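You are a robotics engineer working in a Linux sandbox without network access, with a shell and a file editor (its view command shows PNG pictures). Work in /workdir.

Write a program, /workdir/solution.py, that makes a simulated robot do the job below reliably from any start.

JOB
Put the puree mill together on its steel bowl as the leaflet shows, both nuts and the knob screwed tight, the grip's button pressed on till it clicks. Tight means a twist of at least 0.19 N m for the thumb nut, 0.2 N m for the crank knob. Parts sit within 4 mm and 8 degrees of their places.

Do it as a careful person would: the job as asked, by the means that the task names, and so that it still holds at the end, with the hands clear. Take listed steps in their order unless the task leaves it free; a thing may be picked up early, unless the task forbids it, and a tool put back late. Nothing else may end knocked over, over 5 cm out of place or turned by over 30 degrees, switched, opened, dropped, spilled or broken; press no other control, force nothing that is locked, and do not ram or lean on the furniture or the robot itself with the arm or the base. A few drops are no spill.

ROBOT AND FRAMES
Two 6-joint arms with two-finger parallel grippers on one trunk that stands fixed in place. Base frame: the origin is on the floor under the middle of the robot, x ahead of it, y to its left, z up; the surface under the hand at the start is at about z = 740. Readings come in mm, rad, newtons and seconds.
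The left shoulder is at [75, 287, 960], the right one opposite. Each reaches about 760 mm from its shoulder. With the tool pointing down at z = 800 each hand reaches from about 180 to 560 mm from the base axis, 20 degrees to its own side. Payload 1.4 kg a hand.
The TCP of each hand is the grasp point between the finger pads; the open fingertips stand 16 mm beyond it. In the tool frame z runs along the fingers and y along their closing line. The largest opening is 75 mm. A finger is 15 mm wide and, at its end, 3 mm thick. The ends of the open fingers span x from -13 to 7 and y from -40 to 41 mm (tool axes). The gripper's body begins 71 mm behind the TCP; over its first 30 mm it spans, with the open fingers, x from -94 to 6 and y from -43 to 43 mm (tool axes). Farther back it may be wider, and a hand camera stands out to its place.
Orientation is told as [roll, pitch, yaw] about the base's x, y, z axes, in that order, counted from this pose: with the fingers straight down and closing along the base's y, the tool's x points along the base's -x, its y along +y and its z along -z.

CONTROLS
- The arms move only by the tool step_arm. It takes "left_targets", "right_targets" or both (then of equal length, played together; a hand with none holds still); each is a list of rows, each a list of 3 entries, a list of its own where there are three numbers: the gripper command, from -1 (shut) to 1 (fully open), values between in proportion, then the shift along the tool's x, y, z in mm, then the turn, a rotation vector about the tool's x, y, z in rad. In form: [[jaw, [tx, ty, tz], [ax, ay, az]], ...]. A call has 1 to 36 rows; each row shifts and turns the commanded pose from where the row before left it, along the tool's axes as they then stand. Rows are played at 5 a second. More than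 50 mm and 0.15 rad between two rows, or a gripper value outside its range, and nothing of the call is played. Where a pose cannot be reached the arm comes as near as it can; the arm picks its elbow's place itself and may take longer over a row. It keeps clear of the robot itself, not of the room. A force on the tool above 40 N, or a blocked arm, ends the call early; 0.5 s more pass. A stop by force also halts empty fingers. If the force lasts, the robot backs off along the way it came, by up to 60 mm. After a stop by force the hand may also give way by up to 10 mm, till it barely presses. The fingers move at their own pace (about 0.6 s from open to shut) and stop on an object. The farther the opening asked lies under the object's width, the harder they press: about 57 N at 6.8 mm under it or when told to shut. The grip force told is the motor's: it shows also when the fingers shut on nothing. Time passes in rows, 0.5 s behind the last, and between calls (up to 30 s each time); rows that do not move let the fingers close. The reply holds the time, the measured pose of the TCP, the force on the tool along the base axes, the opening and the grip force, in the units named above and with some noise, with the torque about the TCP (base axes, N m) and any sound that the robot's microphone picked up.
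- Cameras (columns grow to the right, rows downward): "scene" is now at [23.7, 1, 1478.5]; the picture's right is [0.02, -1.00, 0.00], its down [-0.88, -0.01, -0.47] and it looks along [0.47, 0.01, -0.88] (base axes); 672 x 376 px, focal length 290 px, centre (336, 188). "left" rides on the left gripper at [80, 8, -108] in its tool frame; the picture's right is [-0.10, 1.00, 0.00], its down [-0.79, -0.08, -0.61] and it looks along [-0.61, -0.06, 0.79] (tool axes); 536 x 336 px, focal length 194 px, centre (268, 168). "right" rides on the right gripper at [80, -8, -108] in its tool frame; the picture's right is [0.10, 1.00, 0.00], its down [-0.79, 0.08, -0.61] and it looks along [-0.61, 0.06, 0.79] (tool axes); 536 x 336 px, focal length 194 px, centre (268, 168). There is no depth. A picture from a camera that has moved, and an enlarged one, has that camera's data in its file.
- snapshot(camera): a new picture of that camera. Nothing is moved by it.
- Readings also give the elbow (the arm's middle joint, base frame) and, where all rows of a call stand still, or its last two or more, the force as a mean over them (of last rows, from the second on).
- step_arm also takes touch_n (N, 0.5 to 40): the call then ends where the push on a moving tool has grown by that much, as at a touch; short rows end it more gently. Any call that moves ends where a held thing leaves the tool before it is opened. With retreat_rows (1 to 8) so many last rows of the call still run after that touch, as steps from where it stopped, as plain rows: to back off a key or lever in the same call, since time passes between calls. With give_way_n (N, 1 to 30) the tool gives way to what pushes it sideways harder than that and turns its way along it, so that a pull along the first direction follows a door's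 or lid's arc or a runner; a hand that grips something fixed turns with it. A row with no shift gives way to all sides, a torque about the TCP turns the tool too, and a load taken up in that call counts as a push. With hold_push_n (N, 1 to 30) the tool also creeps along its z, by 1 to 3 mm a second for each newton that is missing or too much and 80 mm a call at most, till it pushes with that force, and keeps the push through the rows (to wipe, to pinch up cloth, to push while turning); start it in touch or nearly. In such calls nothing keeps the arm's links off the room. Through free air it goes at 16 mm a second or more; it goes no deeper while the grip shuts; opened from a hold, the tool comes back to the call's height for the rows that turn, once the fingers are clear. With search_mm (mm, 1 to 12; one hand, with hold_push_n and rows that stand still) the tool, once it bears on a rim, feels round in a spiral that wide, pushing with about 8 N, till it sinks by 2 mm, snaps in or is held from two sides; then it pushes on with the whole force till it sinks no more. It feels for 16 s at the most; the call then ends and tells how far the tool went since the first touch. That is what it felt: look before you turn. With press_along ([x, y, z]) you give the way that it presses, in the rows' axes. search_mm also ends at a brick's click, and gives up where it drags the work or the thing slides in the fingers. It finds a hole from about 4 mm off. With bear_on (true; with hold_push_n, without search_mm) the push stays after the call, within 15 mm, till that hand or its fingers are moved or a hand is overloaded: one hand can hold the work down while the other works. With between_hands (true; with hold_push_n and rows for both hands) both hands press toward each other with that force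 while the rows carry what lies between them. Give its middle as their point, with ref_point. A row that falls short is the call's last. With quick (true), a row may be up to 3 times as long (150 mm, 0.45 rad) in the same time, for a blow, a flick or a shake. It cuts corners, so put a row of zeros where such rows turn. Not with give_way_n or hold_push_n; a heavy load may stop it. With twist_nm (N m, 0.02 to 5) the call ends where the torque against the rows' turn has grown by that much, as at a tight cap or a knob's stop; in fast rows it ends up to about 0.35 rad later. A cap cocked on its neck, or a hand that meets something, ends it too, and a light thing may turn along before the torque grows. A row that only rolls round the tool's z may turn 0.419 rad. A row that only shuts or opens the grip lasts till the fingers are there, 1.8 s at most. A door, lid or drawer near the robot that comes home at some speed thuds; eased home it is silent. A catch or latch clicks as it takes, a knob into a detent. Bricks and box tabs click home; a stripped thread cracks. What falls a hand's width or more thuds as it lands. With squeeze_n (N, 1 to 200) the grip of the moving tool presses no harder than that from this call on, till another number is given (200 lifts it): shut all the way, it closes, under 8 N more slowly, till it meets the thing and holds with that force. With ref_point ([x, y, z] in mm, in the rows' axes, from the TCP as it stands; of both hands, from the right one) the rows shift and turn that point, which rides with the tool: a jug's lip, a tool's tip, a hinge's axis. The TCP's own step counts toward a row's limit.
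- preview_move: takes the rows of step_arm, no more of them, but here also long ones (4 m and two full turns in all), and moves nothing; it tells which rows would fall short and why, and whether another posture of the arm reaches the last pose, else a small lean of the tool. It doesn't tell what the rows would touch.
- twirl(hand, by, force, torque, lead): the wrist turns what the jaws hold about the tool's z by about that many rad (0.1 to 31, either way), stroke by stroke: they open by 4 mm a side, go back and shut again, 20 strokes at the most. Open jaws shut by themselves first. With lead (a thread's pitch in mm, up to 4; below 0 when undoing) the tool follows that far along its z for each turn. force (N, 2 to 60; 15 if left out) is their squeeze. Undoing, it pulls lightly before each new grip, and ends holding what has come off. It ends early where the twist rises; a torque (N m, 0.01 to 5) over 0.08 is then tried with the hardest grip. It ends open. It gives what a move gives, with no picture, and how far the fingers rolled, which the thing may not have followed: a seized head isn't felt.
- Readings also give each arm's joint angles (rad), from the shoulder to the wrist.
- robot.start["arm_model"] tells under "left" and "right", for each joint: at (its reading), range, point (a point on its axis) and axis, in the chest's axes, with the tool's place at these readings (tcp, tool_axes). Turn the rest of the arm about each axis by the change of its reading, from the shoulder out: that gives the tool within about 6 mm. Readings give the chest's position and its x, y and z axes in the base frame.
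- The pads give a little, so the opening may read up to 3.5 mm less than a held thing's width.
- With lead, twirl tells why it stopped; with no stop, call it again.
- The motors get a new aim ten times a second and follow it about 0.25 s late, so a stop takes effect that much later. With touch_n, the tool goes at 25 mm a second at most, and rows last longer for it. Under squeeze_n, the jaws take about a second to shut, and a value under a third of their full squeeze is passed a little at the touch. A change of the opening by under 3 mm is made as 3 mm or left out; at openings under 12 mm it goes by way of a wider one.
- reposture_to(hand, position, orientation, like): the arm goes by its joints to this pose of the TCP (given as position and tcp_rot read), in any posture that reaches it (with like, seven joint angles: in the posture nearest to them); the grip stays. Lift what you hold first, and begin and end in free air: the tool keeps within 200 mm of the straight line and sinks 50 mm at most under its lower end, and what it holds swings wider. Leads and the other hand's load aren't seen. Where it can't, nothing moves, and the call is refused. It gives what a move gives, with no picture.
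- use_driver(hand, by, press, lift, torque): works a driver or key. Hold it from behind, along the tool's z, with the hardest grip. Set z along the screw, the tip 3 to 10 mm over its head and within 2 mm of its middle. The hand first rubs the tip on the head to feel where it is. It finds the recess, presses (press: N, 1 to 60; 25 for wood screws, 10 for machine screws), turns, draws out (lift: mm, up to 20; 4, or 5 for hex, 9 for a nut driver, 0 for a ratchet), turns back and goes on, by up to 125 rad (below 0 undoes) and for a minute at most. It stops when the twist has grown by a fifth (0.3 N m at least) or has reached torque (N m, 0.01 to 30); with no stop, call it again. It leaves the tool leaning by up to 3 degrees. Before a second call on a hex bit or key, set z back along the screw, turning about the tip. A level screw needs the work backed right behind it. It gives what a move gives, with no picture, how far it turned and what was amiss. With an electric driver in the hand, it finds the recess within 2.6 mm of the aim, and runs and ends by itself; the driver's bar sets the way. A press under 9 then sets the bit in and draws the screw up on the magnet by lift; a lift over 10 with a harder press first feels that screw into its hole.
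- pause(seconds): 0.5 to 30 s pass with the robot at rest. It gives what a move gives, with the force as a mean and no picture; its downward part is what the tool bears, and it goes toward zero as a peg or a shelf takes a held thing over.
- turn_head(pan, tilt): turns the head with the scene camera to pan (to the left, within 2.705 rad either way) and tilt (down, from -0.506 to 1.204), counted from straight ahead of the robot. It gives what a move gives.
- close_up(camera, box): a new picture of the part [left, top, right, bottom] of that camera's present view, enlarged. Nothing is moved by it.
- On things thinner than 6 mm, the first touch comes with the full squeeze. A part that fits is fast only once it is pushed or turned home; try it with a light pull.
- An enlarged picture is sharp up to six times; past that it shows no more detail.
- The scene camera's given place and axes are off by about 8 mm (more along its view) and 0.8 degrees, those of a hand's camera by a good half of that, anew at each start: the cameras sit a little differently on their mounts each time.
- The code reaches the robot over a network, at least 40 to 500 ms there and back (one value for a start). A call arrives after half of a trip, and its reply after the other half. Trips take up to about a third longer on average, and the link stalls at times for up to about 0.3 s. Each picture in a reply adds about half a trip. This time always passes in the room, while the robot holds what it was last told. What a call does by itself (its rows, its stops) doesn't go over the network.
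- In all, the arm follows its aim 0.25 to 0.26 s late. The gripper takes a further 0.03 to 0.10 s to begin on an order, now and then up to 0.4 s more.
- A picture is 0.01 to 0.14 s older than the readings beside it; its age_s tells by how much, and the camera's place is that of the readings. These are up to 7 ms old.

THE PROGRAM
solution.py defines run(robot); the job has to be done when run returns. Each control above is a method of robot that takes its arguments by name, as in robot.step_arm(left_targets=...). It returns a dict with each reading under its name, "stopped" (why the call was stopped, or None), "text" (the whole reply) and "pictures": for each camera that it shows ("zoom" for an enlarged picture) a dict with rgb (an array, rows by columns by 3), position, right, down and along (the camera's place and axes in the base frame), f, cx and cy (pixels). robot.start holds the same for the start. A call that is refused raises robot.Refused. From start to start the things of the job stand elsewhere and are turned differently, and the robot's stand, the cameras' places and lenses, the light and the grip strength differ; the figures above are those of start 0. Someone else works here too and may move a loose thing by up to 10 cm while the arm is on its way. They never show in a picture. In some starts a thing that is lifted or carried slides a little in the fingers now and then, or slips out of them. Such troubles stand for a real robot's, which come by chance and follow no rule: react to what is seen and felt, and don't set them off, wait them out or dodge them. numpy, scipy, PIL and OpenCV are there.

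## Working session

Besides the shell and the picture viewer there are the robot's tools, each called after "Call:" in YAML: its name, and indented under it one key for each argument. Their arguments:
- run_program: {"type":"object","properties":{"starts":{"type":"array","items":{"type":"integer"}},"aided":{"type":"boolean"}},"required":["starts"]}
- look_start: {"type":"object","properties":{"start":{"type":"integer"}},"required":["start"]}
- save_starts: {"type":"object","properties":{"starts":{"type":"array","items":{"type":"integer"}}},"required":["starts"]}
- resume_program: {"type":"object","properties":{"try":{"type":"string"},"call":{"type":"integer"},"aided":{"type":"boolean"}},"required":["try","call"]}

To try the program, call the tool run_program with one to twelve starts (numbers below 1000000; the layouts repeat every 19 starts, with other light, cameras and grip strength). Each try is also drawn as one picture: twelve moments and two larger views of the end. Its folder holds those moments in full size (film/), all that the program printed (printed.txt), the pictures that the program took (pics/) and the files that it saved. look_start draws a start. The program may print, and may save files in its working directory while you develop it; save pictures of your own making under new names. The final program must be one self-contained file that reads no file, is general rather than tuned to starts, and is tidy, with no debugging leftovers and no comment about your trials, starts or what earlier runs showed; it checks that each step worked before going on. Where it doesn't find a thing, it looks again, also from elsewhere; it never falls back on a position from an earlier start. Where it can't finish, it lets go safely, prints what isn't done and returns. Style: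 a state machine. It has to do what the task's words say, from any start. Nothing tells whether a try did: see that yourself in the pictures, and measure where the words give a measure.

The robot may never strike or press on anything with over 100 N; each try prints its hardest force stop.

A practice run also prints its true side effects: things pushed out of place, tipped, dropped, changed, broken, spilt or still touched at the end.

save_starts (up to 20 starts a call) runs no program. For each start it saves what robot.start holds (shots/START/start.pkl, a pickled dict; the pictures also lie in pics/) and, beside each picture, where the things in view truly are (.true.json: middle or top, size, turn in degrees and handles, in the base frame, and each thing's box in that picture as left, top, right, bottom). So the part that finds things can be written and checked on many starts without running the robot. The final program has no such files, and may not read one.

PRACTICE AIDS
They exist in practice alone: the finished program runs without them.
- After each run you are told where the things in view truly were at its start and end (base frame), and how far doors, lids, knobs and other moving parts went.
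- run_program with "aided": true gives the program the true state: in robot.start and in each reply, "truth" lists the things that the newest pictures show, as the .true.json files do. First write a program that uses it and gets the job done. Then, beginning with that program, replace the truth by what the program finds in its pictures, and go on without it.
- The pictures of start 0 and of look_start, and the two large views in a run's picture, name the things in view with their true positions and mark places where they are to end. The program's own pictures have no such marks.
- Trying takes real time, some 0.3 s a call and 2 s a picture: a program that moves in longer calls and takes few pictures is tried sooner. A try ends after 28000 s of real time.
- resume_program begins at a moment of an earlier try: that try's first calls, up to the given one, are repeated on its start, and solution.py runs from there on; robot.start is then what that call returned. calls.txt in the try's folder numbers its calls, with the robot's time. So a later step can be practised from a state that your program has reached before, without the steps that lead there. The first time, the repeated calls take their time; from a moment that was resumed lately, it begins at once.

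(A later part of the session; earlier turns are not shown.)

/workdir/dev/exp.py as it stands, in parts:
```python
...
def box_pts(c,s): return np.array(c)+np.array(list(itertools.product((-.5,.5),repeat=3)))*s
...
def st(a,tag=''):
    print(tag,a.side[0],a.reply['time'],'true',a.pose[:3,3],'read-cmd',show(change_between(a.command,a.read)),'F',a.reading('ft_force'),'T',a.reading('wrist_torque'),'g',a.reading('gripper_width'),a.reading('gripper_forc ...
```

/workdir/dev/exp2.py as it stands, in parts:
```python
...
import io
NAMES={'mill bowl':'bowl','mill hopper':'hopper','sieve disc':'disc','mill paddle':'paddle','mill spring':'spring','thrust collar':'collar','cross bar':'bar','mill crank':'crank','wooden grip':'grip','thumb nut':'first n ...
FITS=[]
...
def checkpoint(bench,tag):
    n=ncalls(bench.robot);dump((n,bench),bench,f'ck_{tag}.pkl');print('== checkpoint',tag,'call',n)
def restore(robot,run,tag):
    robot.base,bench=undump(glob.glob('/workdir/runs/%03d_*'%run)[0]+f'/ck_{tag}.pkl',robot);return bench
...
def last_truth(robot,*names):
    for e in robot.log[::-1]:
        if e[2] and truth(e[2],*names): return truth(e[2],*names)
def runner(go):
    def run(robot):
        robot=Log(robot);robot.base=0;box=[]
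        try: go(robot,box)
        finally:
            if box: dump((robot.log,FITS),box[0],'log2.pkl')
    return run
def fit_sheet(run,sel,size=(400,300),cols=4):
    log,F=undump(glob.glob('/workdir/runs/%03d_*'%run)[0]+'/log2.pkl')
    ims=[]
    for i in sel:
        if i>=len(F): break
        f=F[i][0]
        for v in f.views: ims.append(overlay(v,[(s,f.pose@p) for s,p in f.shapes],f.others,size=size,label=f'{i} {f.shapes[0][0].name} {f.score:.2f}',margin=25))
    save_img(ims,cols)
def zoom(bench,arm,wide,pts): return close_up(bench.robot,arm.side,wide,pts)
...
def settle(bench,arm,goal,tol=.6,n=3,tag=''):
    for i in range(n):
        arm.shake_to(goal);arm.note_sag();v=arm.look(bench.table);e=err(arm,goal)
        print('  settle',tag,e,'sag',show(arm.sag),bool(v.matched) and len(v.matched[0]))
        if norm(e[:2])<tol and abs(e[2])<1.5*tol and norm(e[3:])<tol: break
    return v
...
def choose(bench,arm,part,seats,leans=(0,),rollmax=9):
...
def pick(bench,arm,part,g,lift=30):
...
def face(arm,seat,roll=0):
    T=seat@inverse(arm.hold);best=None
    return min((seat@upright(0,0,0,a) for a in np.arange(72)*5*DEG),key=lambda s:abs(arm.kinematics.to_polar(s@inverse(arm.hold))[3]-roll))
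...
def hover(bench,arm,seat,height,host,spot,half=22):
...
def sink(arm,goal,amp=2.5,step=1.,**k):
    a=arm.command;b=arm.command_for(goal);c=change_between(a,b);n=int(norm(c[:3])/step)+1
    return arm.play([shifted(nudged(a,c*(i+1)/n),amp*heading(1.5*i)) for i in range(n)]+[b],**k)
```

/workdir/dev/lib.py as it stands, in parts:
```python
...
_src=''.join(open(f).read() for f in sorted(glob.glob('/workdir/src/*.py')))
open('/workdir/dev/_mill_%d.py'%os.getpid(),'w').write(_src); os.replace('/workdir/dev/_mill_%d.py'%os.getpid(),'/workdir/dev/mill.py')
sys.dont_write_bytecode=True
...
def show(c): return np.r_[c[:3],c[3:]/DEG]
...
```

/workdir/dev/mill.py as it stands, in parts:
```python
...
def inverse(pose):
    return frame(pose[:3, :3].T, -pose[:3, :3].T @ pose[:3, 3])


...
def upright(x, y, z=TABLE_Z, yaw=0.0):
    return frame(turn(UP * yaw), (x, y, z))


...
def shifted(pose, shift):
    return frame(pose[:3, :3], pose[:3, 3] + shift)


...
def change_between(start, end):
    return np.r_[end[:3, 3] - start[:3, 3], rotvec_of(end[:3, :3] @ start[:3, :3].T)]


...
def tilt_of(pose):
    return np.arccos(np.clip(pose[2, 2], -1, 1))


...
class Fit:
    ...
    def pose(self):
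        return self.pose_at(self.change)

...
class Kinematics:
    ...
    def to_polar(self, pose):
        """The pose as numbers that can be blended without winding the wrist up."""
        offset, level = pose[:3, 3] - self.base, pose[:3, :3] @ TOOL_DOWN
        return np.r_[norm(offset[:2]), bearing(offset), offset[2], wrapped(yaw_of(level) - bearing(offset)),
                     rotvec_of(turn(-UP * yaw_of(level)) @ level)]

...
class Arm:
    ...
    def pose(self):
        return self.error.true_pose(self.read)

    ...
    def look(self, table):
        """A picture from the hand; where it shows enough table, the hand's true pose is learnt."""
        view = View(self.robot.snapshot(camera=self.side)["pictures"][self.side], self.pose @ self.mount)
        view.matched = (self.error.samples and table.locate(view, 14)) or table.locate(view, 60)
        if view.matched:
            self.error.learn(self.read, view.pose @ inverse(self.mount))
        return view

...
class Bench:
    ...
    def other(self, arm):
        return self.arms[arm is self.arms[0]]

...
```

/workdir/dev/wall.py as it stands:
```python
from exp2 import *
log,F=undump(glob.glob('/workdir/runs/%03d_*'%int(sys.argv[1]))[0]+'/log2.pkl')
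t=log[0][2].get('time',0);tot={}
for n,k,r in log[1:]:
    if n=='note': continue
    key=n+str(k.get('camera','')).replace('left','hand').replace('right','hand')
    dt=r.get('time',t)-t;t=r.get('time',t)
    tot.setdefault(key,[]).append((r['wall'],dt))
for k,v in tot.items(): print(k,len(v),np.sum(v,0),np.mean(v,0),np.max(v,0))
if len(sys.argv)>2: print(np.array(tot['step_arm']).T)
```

```bash
cd /workdir && sed -n 10,48p runs/012_start0/printed.txt && cd dev && python3 -c "
from exp2 import *
fit_sheet(12,[1,2,3,4,6,7,8,10,11,12])"
```

```text
choose spring 9.6 [287.92  -0.   759.9    0.     0.    -0.21   0.  ]
pick spring fit 1 [-7.16 -1.71 -0.   -0.    0.   -0.  ] 0.45
  settle grasp [-0.59  0.63 -1.22  0.17  0.49 -0.13] sag [-0.21 -0.81 -0.16  0.09 -0.09 -0.22] 708
  closed r 299.1 true [ 353.79 -296.68  758.79] read-cmd [-0.21 -1.61 -0.06 -0.01 -0.21 -0.12] F [-0.3 -0.3  0.6] T [ 0.    0.01 -0.01] g 17.9 56.5
  lifted r 303.9 true [ 352.09 -297.31  788.22] read-cmd [-2.54 -1.61 -1.79  0.03  0.17  0.13] F [ 1.3  0.4 -1.1] T [-0.01  0.03  0.01] g 17.9 56.7
  held [0] 2 [ 0.04  0.02 -2.38  0.31  1.58 -0.07] 0.48 254
  held [1] 2 [ 0.2  -0.11 -2.02  0.17 -5.02 -0.03] 0.34 92
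  held [0, 1] 2 [ 0.03  0.03 -2.35  0.43  1.48 -0.09] 0.46 340
  host [0] 3 [ 1.77  1.07 -0.  ] [-0.07 -0.1  -1.15] 0.3 500
  host [1] 3 [1.82 1.01 0.  ] [ 0.01  0.   -0.01] 0.24 281
  host [0, 1] 3 [1.81 1.1  0.07] [-0.06 -0.09 -1.13] 0.28 787
  settle  [ 2.81 -0.96  2.09  0.1  -0.53 -0.34] sag [-0.56 -1.78 -1.43 -0.16 -0.45 -0.22] 199
  settle  [-0.48 -0.7  -1.66 -0.36  0.23  0.17] sag [-0.78 -2.41 -2.7  -0.43 -0.23 -0.09] 202
down r 334.8 true [356.26   8.68 862.75] read-cmd [-0.59 -2.28  3.45 -0.45 -0.31 -0.13] F [0.2 1.  2.1] T [-0.02  0.01  0.  ] g 17.9 57.2
[ 0.22  0.15  1.14 -0.02 -0.08 -0.04]
[ 0.44  0.04  1.31  0.02 -0.12 -0.03]
  opened r 336.3 true [355.66   8.58 861.43] read-cmd [-1.39 -2.28  1.95 -0.45 -0.31 -0.13] F [ 0.3 -0.4  0.4] T [-0.04  0.03 -0.01] g 35.8 0.0
verify spring 4 [-0.57  0.28 -0.08 -1.27 -0.79  0.  ] 0.37 at [357.86  10.09 843.96] rel [ 0.54  0.34 -0.08 -0.01  1.49 -0.  ] [('mill spring', [357.0, 8.0, 851.0], -122.0, 0, [844.0, 859.0])]
== checkpoint spring call 179
choose collar 9.4 [366.44   0.36 758.2   -0.1    0.    -0.21  -0.  ]
pick collar fit 5 [ 0.05 -0.03  0.   -0.    0.    0.  ] 0.75
  settle grasp [ 0.85  1.04 -0.59  0.43  0.18 -0.16] sag [-0.49 -0.91  1.38 -0.07 -0.16 -0.23] 395
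  settle grasp [-1.1   0.26 -0.68  0.21  0.25  0.27] sag [-1.47 -0.73  0.86  0.11  0.06 -0.05] 392
  closed r 353.2 true [ 401.82 -169.46  757.9 ] read-cmd [-1.07 -0.83  1.26 -0.06  0.01  0.03] F [-2.1  0.   0.8] T [0.02 0.04 0.  ] g 24.1 57.0
  lifted r 358.1 true [ 400.65 -170.43  784.6 ] read-cmd [-3.39 -1.56 -2.66 -0.14  0.5  -0.15] F [ 1.3  1.2 -0.2] T [0.04 0.   0.  ] g 24.1 57.0
  held [0] 6 [-0.55 -0.02 -0.7   0.08 -0.25 -0.02] 0.77 236
  held [1] 6 [-1.12 -0.51 -0.43  0.06 -0.02 -0.01] 0.85 122
  held [0, 1] 6 [-0.78 -0.05 -0.35 -0.3  -0.48  0.06] 0.65 358
  host [0] 7 [0.67 0.09 0.  ] [-0.29  0.02 -4.4 ] 0.22 442
  host [1] 7 [ 0.19 -0.06  0.  ] [ 0.01  0.   -0.03] 0.24 281
  host [0, 1] 7 [ 0.57 -0.05  0.29] [-0.31  0.01 -3.38] 0.21 723
  settle  [ 0.11  0.73  1.11  0.38  0.19 -0.2 ] sag [-1.32 -1.06 -2.29 -0.17 -0.04 -0.28] 218
  settle  [-2.26 -0.52 -1.52 -0.18  0.15  0.19] sag [-2.84 -1.92 -3.75 -0.33  0.17 -0.15] 214
down r 381.2 true [355.67   8.37 876.7 ] read-cmd [-2.6  -1.6   1.45 -0.41  0.08  0.08] F [-0.9 -1.3  1.2] T [ 0.02 -0.02  0.01] g 24.1 57.2
[ 0.25  0.34  0.17 -0.09 -0.09  0.23]
[ 0.3   0.33  0.26 -0.1  -0.07  0.23]
  opened r 382.8 true [356.19   8.73 874.76] read-cmd [-2.1  -1.2  -0.65 -0.27 -0.2   0.01] F [-4.4 -5.2 -1.1] T [ 0.07  0.   -0.02] g 44.0 0.1
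verify collar 8 [-0.15 -0.55  0.07 -0.54 -0.59 -0.  ] 0.59 at [357.97  10.2  858.91] rel [0.41 0.4  0.07 0.76 0.24 0.01] [('thrust collar', [357.0, 9.0, 862.0], 150.0, 0, [859.0, 865.0])]
== checkpoint collar call 206
```

View /workdir/m.png

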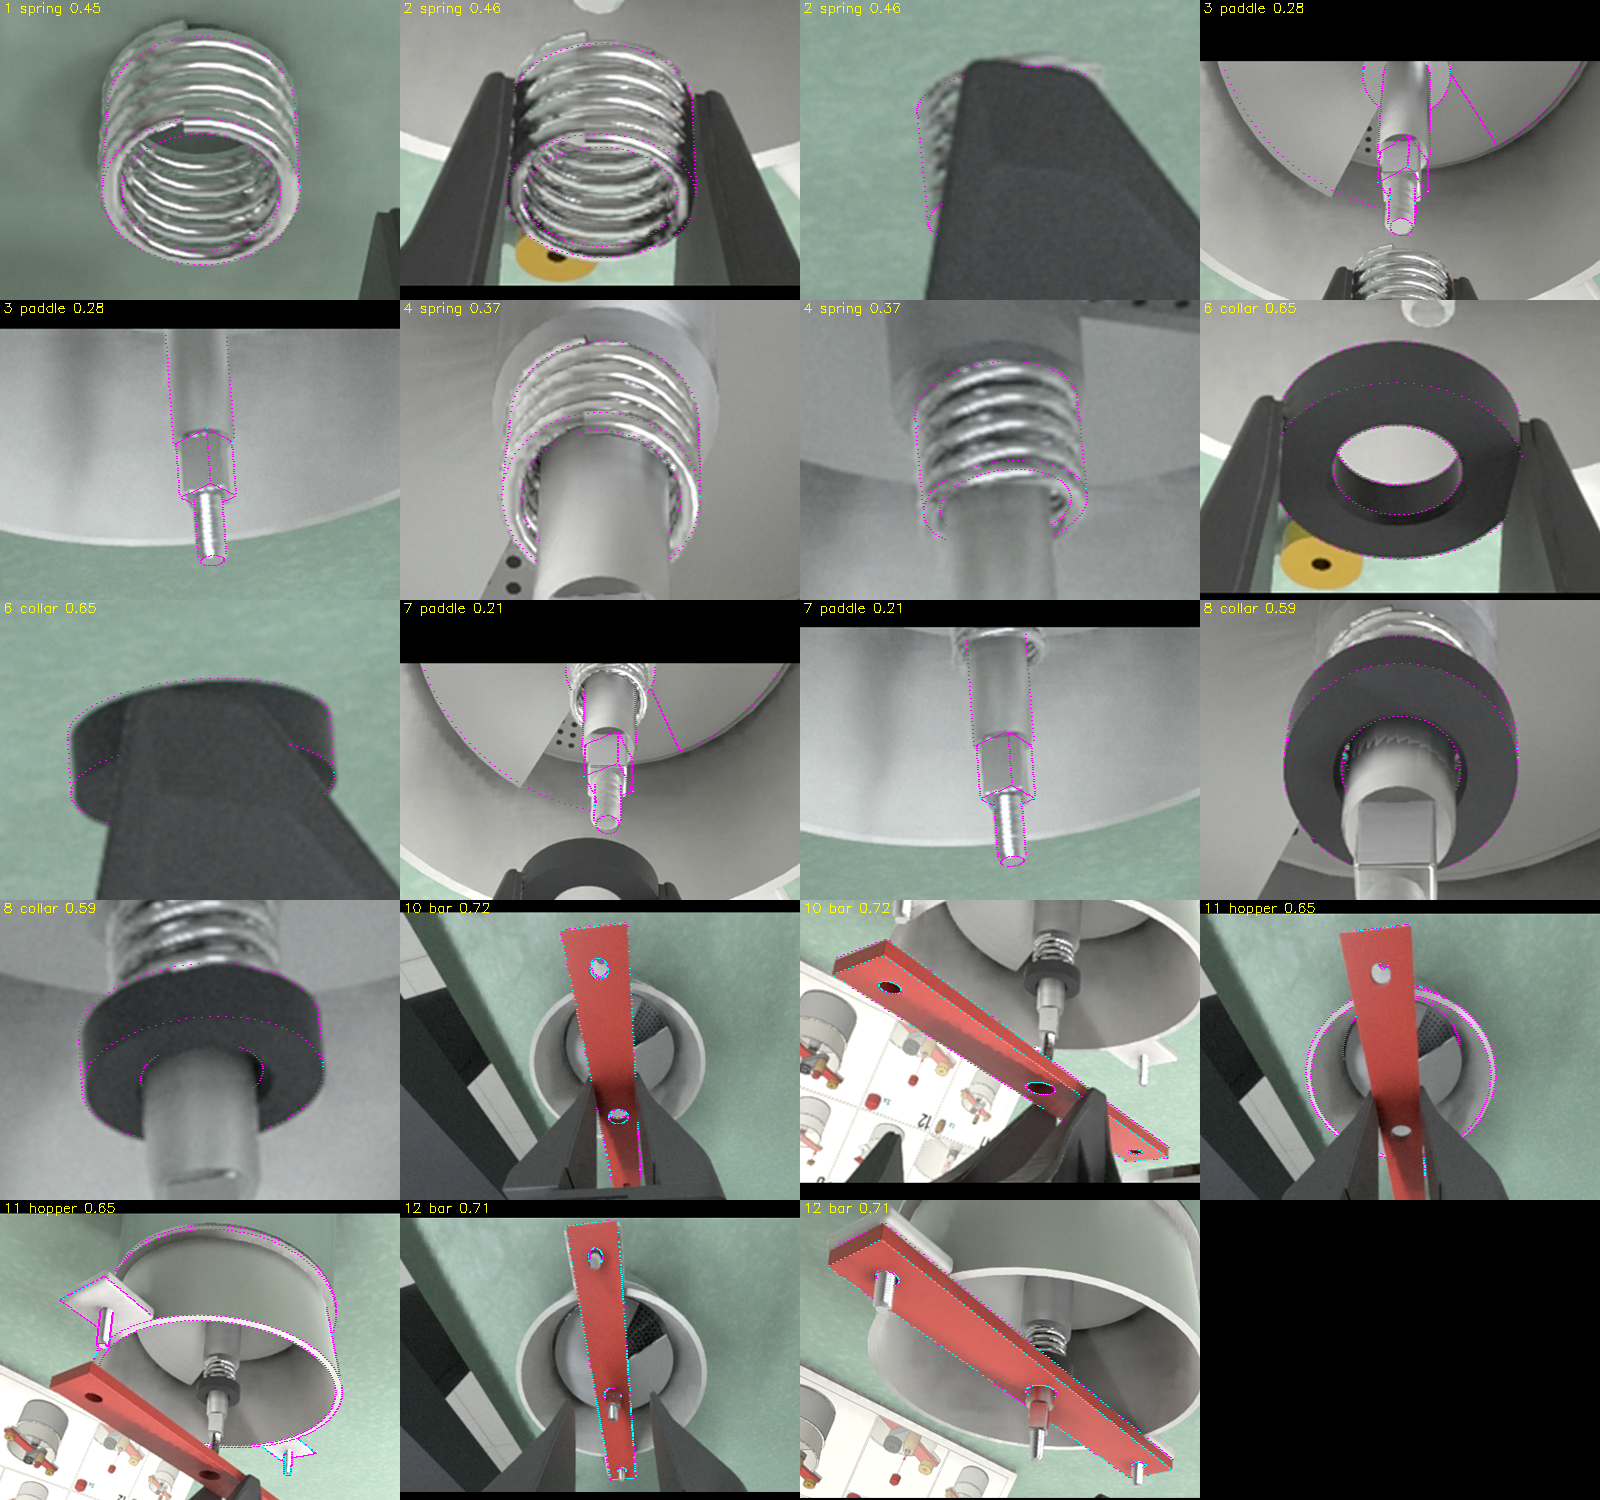

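```bash
cd /workdir; cat > solution.py <<'E'
import sys; sys.path.insert(0,'/workdir/dev')
from exp2 import *
def peek(b,arm,part,seat):
    o=b.other(arm);box=box_pts(seat[:3,3]+14*UP,40)
    vs=[zoom(b,a,a.look(b.table),box) for a in(arm,o)]
    held=arm.held;arm.held=None;part.pose=shifted(seat,7*UP)
    f=b.fit(part,vs,(2,2,5,.04,.04,0));arm.held=held
    print('peek',len(FITS)-1,show(change_between(seat,f.pose)),round(f.score,2),'hand',arm.pose[:3,3]-seat[:3,3],round(180-tilt_of(arm.pose)/DEG,1),round(arm.kinematics.to_polar(arm.pose)[3],2),[t[1:4] for t in last_truth(b.robot,'first nut','hopper') or[]])
def go(robot,box):
    b=restore(robot,12,'bar');box.append(b);L,R=b.arms;p=b.parts
    p['paddle'].pose=upright(*p['paddle'].pose[:3,3],54*DEG)
    H=p['hopper'].pose
    part=p['first nut'];g,_=choose(b,L,part,None);pick(b,L,part,g)
    seat=face(L,H@upright(86,0,72))
    seat=hover(b,L,seat,28,p['hopper'],seat[:3,3]+5*UP);T=seat@inverse(L.hold)
    settle(b,L,shifted(T,16*UP),.5,3);sink(L,shifted(T,4*UP),step=1.);st(L,'down');peek(b,L,part,seat)
    checkpoint(b,'nutdown')
    for k in (dict(by=6),dict(by=31),dict(by=31),dict(by=31,torque=.25)):
        L.reply=robot.twirl(hand='left',lead=1,**k);L.command=L.read;st(L,'twirl');peek(b,L,part,seat)
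    checkpoint(b,'nut1')
run=runner(go)
E
cd dev; python3 mock.py 2>&1 | grep -v "^  [hs]" | cut -c1-100 | tail -12
```

```text
down l 35.7 true [365.2   93.7  896.08] read-cmd [ 0. -0.  0. -0. -0.  0.] F [-0.2  0.7  0.5] T [-0.
peek 3 [0. 0. 7. 0. 0. 0.] 0.7 hand [-0.01  0.02 24.  ] 0.1 -0.03 []
== checkpoint nutdown call 246
twirl l 35.7 true [365.2   93.7  896.08] read-cmd [0. 0. 0. 0. 0. 0.] F [-0.2  0.7  0.5] T [-0.01 -0
peek 4 [0. 0. 7. 0. 0. 0.] 0.7 hand [-0.01  0.02 24.  ] 0.1 -0.03 []
twirl l 35.7 true [365.2   93.7  896.08] read-cmd [0. 0. 0. 0. 0. 0.] F [-0.2  0.7  0.5] T [-0.01 -0
peek 5 [0. 0. 7. 0. 0. 0.] 0.7 hand [-0.01  0.02 24.  ] 0.1 -0.03 []
twirl l 35.7 true [365.2   93.7  896.08] read-cmd [0. 0. 0. 0. 0. 0.] F [-0.2  0.7  0.5] T [-0.01 -0
peek 6 [0. 0. 7. 0. 0. 0.] 0.7 hand [-0.01  0.02 24.  ] 0.1 -0.03 []
twirl l 35.7 true [365.2   93.7  896.08] read-cmd [0. 0. 0. 0. 0. 0.] F [-0.2  0.7  0.5] T [-0.01 -0
peek 7 [0. 0. 7. 0. 0. 0.] 0.7 hand [-0.01  0.02 24.  ] 0.1 -0.03 []
== checkpoint nut1 call 250
```

Call:
resume_program:
  try: "012_start0"
  call: 237
  aided: true

```text
start 0: the program ran to its end; ended at 528 s after 46 calls; force stops 0; side effects: none; picture: runs/013_start0/film.png
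truly, at the start (base frame, mm): mill bowl middle [409.0, 15.0, 777.0], turned -110.0 degrees; mill hopper middle [498.0, 348.0, 782.0], turned -159.0 degrees; sieve disc middle [540.0, -158.0, 757.0], turned 81.0 degrees; mill paddle middle [549.0, -321.0, 788.0], turned -41.0 degrees; mill spring middle [216.0, -21.0, 747.0], turned 135.0 degrees; thrust collar middle [404.0, -171.0, 743.0], turned 120.0 degrees; cross bar middle [261.0, 206.0, 757.0], turned -125.0 degrees; mill crank middle [310.0, -121.0, 767.0], turned -83.0 degrees; wooden grip middle [220.0, -223.0, 757.0], turned -119.0 degrees; thumb nut middle [387.0, 147.0, 747.0], turned -9.0 degrees; thumb nut middle [514.0, 171.0, 747.0], turned -157.0 degrees; crank knob middle [233.0, -377.0, 747.0], turned 168.0 degrees; grip button middle [325.0, -198.0, 747.0], turned -38.0 degrees; bar rest middle [261.0, 206.0, 747.0], turned -125.0 degrees
truly, at the end (base frame, mm): mill bowl middle [355.0, 6.0, 777.0], turned -111.0 degrees; mill hopper middle [355.0, 7.0, 842.0], turned 84.0 degrees; sieve disc middle [356.0, 7.0, 820.0], turned 107.0 degrees; mill paddle middle [356.0, 7.0, 854.0], turned 54.0 degrees; mill spring middle [356.0, 8.0, 851.0], turned -121.0 degrees; thrust collar middle [356.0, 8.0, 862.0], turned 151.0 degrees; cross bar middle [262.0, 205.0, 757.0], turned -126.0 degrees; mill crank middle [310.0, -121.0, 767.0], turned -83.0 degrees; wooden grip middle [220.0, -223.0, 757.0], turned -119.0 degrees; thumb nut middle [644.0, 268.0, 753.0], turned -6.0 degrees; crank knob middle [233.0, -377.0, 747.0], turned 168.0 degrees; bar rest middle [261.0, 206.0, 747.0], turned -125.0 degrees; leaflet middle [749.0, 81.0, 873.0], turned -92.0 degrees
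19 -0.04] F [-0.1  0.4 -0.9] T [-0.02  0.01  0.01] g 24.6 57.1
  held [0] 1 [ 0.12  0.07 -1.35  0.12  0.06 -0.  ] 0.65 184
  held [1] 1 [ 0.29  0.1  -1.33 -0.18 -0.88 -0.  ] 0.79 88
  held [0, 1] 1 [ 0.15  0.07 -1.36 -0.11 -0.07 -0.  ] 0.67 272
  host [0] 2 [ 0.22 -0.03  0.  ] [0.04 0.01 0.65] 0.49 197
  host [1] 2 [-0.19 -0.24  0.  ] [-0.01  0.    0.37] 0.62 227
  host [0, 1] 2 [ 0.04 -0.07 -0.02] [0.12 0.05 0.64] 0.56 422
  settle  [-0.66  2.11 -1.31  0.45  0.21  0.17] sag [-4.23 -0.16 -3.52  0.86  0.29  0.25] 253
  settle  [ 0.68 -0.49  1.04 -0.35 -0.37  0.06] sag [-3.69 -0.31 -2.33  0.48 -0.08  0.3 ] 249
  settle  [ 0.19 -0.79  0.62 -0.24 -0.17 -0.25] sag [-3.39 -1.13 -1.67  0.3  -0.22  0.08] 244
down l 493.9 true [363.94  94.65 902.37] read-cmd [-4.06 -0.1   6.08  0.05 -0.39  0.12] F [ 5.5 -4.3  5.9] T [0.04 0.09 0.03] g 24.6 56.6
peek 3 [-1.45  0.28 11.95 -0.35 -0.2   0.  ] 0.69 hand [-1.39  0.25 30.62] 0.3 -0.02 [([355.0, 7.0, 842.0], 84.0, 0), ([362.0, 93.0, 891.0], -65.0, 1), ([514.0, 171.0, 747.0], -157.0, 0)]
== checkpoint nutdown call 263
twirl l 517.2 true [367.21  98.75 899.72] read-cmd [0. 0. 0. 0. 0. 0.] F [-0.4 -0.3 -1.4] T [ 0.01 -0.07 -0.02] g 0.0 44.0 heard: thud fingers rolled: 1.571 strokes: 2 stopped: the grip shut on nothing
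peek 4 [ 1.08 -5.11  7.41 -1.59  2.06 -0.  ] 0.06 hand [ 2.31  2.66 29.7 ] 0.6 -2.01 [([355.0, 7.0, 842.0], 84.0, 0), ([644.0, 268.0, 753.0], -6.0, 90)]
twirl l 520.5 true [366.77  96.41 901.69] read-cmd [0. 0. 0. 0. 0. 0.] F [ 0.2  0.  -0.8] T [-0.03 -0.03 -0.01] g 0.0 43.7 fingers rolled: 0.0 strokes: 0 stopped: the jaws are shut, and hold nothing
peek 5 [ 0.78 -3.23  7.93  1.54  3.17 -0.01] 0.06 hand [ 2.41  2.67 29.68] 0.6 -2.01 [([355.0, 7.0, 842.0], 84.0, 0), ([644.0, 268.0, 753.0], -6.0, 90)]
twirl l 523.9 true [366.87  96.42 901.67] read-cmd [0. 0. 0. 0. 0. 0.] F [-0.1  0.3 -1.4] T [0.01 0.01 0.03] g 0.0 44.0 fingers rolled: 0.0 strokes: 0 stopped: the jaws are shut, and hold nothing
peek 6 [ 1.14 -4.68  7.61  0.11  1.35 -0.  ] 0.06 hand [ 2.19  2.59 29.75] 0.6 -2.01 [([355.0, 7.0, 842.0], 84.0, 0), ([644.0, 268.0, 753.0], -6.0, 90)]
twirl l 527.2 true [366.64  96.34 901.74] read-cmd [0. 0. 0. 0. 0. 0.] F [0.2 0.2 0.4] T [-0.04 -0.03 -0.03] g 0.0 43.6 fingers rolled: 0.0 strokes: 0 stopped: the jaws are shut, and hold nothing
peek 7 [ 0.92 -4.74  7.7  -0.51  0.97 -0.  ] 0.05 hand [ 2.36  2.62 29.73] 0.6 -2.01 [([355.0, 7.0, 842.0], 84.0, 0), ([644.0, 268.0, 753.0], -6.0, 90)]
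== checkpoint nut1 call 283
```

```bash
cd /workdir; head -14 runs/013_start0/printed.txt; cd dev; python3 wall.py 13;  python3 -c "
from exp2 import *
fit_sheet(13,range(1,8))"
```

```text
choose first nut 10.4 [361.39  -0.43 760.     0.8    0.     0.     0.  ]
pick first nut fit 0 [-0.08  0.06 -0.   -0.    0.    0.  ] 0.74
  settle grasp [-2.63 -0.86 -3.22 -0.03 -0.31  0.01] sag [-3.97 -0.75 -0.41  0.4  -0.15  0.06] 332
  settle grasp [ 0.32  0.26 -1.61  0.06  0.08 -0.12] sag [-3.44  0.48 -1.87  0.46 -0.02  0.19] 355
  closed l 462.1 true [388.2  148.41 758.39] read-cmd [-3.44  0.28 -1.87  0.46 -0.02  0.08] F [-2.5 -0.2  0.1] T [-0.03 -0.03  0.01] g 24.6 57.2
  lifted l 466.9 true [387.15 147.83 789.07] read-cmd [-4.18 -0.04 -2.79  0.55  0.19 -0.04] F [-0.1  0.4 -0.9] T [-0.02  0.01  0.01] g 24.6 57.1
  held [0] 1 [ 0.12  0.07 -1.35  0.12  0.06 -0.  ] 0.65 184
  held [1] 1 [ 0.29  0.1  -1.33 -0.18 -0.88 -0.  ] 0.79 88
  held [0, 1] 1 [ 0.15  0.07 -1.36 -0.11 -0.07 -0.  ] 0.67 272
  host [0] 2 [ 0.22 -0.03  0.  ] [0.04 0.01 0.65] 0.49 197
  host [1] 2 [-0.19 -0.24  0.  ] [-0.01  0.    0.37] 0.62 227
  host [0, 1] 2 [ 0.04 -0.07 -0.02] [0.12 0.05 0.64] 0.56 422
  settle  [-0.66  2.11 -1.31  0.45  0.21  0.17] sag [-4.23 -0.16 -3.52  0.86  0.29  0.25] 253
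  settle  [ 0.68 -0.49  1.04 -0.35 -0.37  0.06] sag [-3.69 -0.31 -2.33  0.48 -0.08  0.3 ] 249
step_arm 11 [46.57 48.6 ] [4.23 4.42] [8.67 6.7 ]
snapshothand 18 [8.77 0.  ] [0.49 0.  ] [0.8 0. ]
close_uphand 13 [8.83 0.  ] [0.68 0.  ] [1.63 0.  ]
twirl 4 [36.08 33.3 ] [9.02 8.33] [31.71 23.3 ]
```

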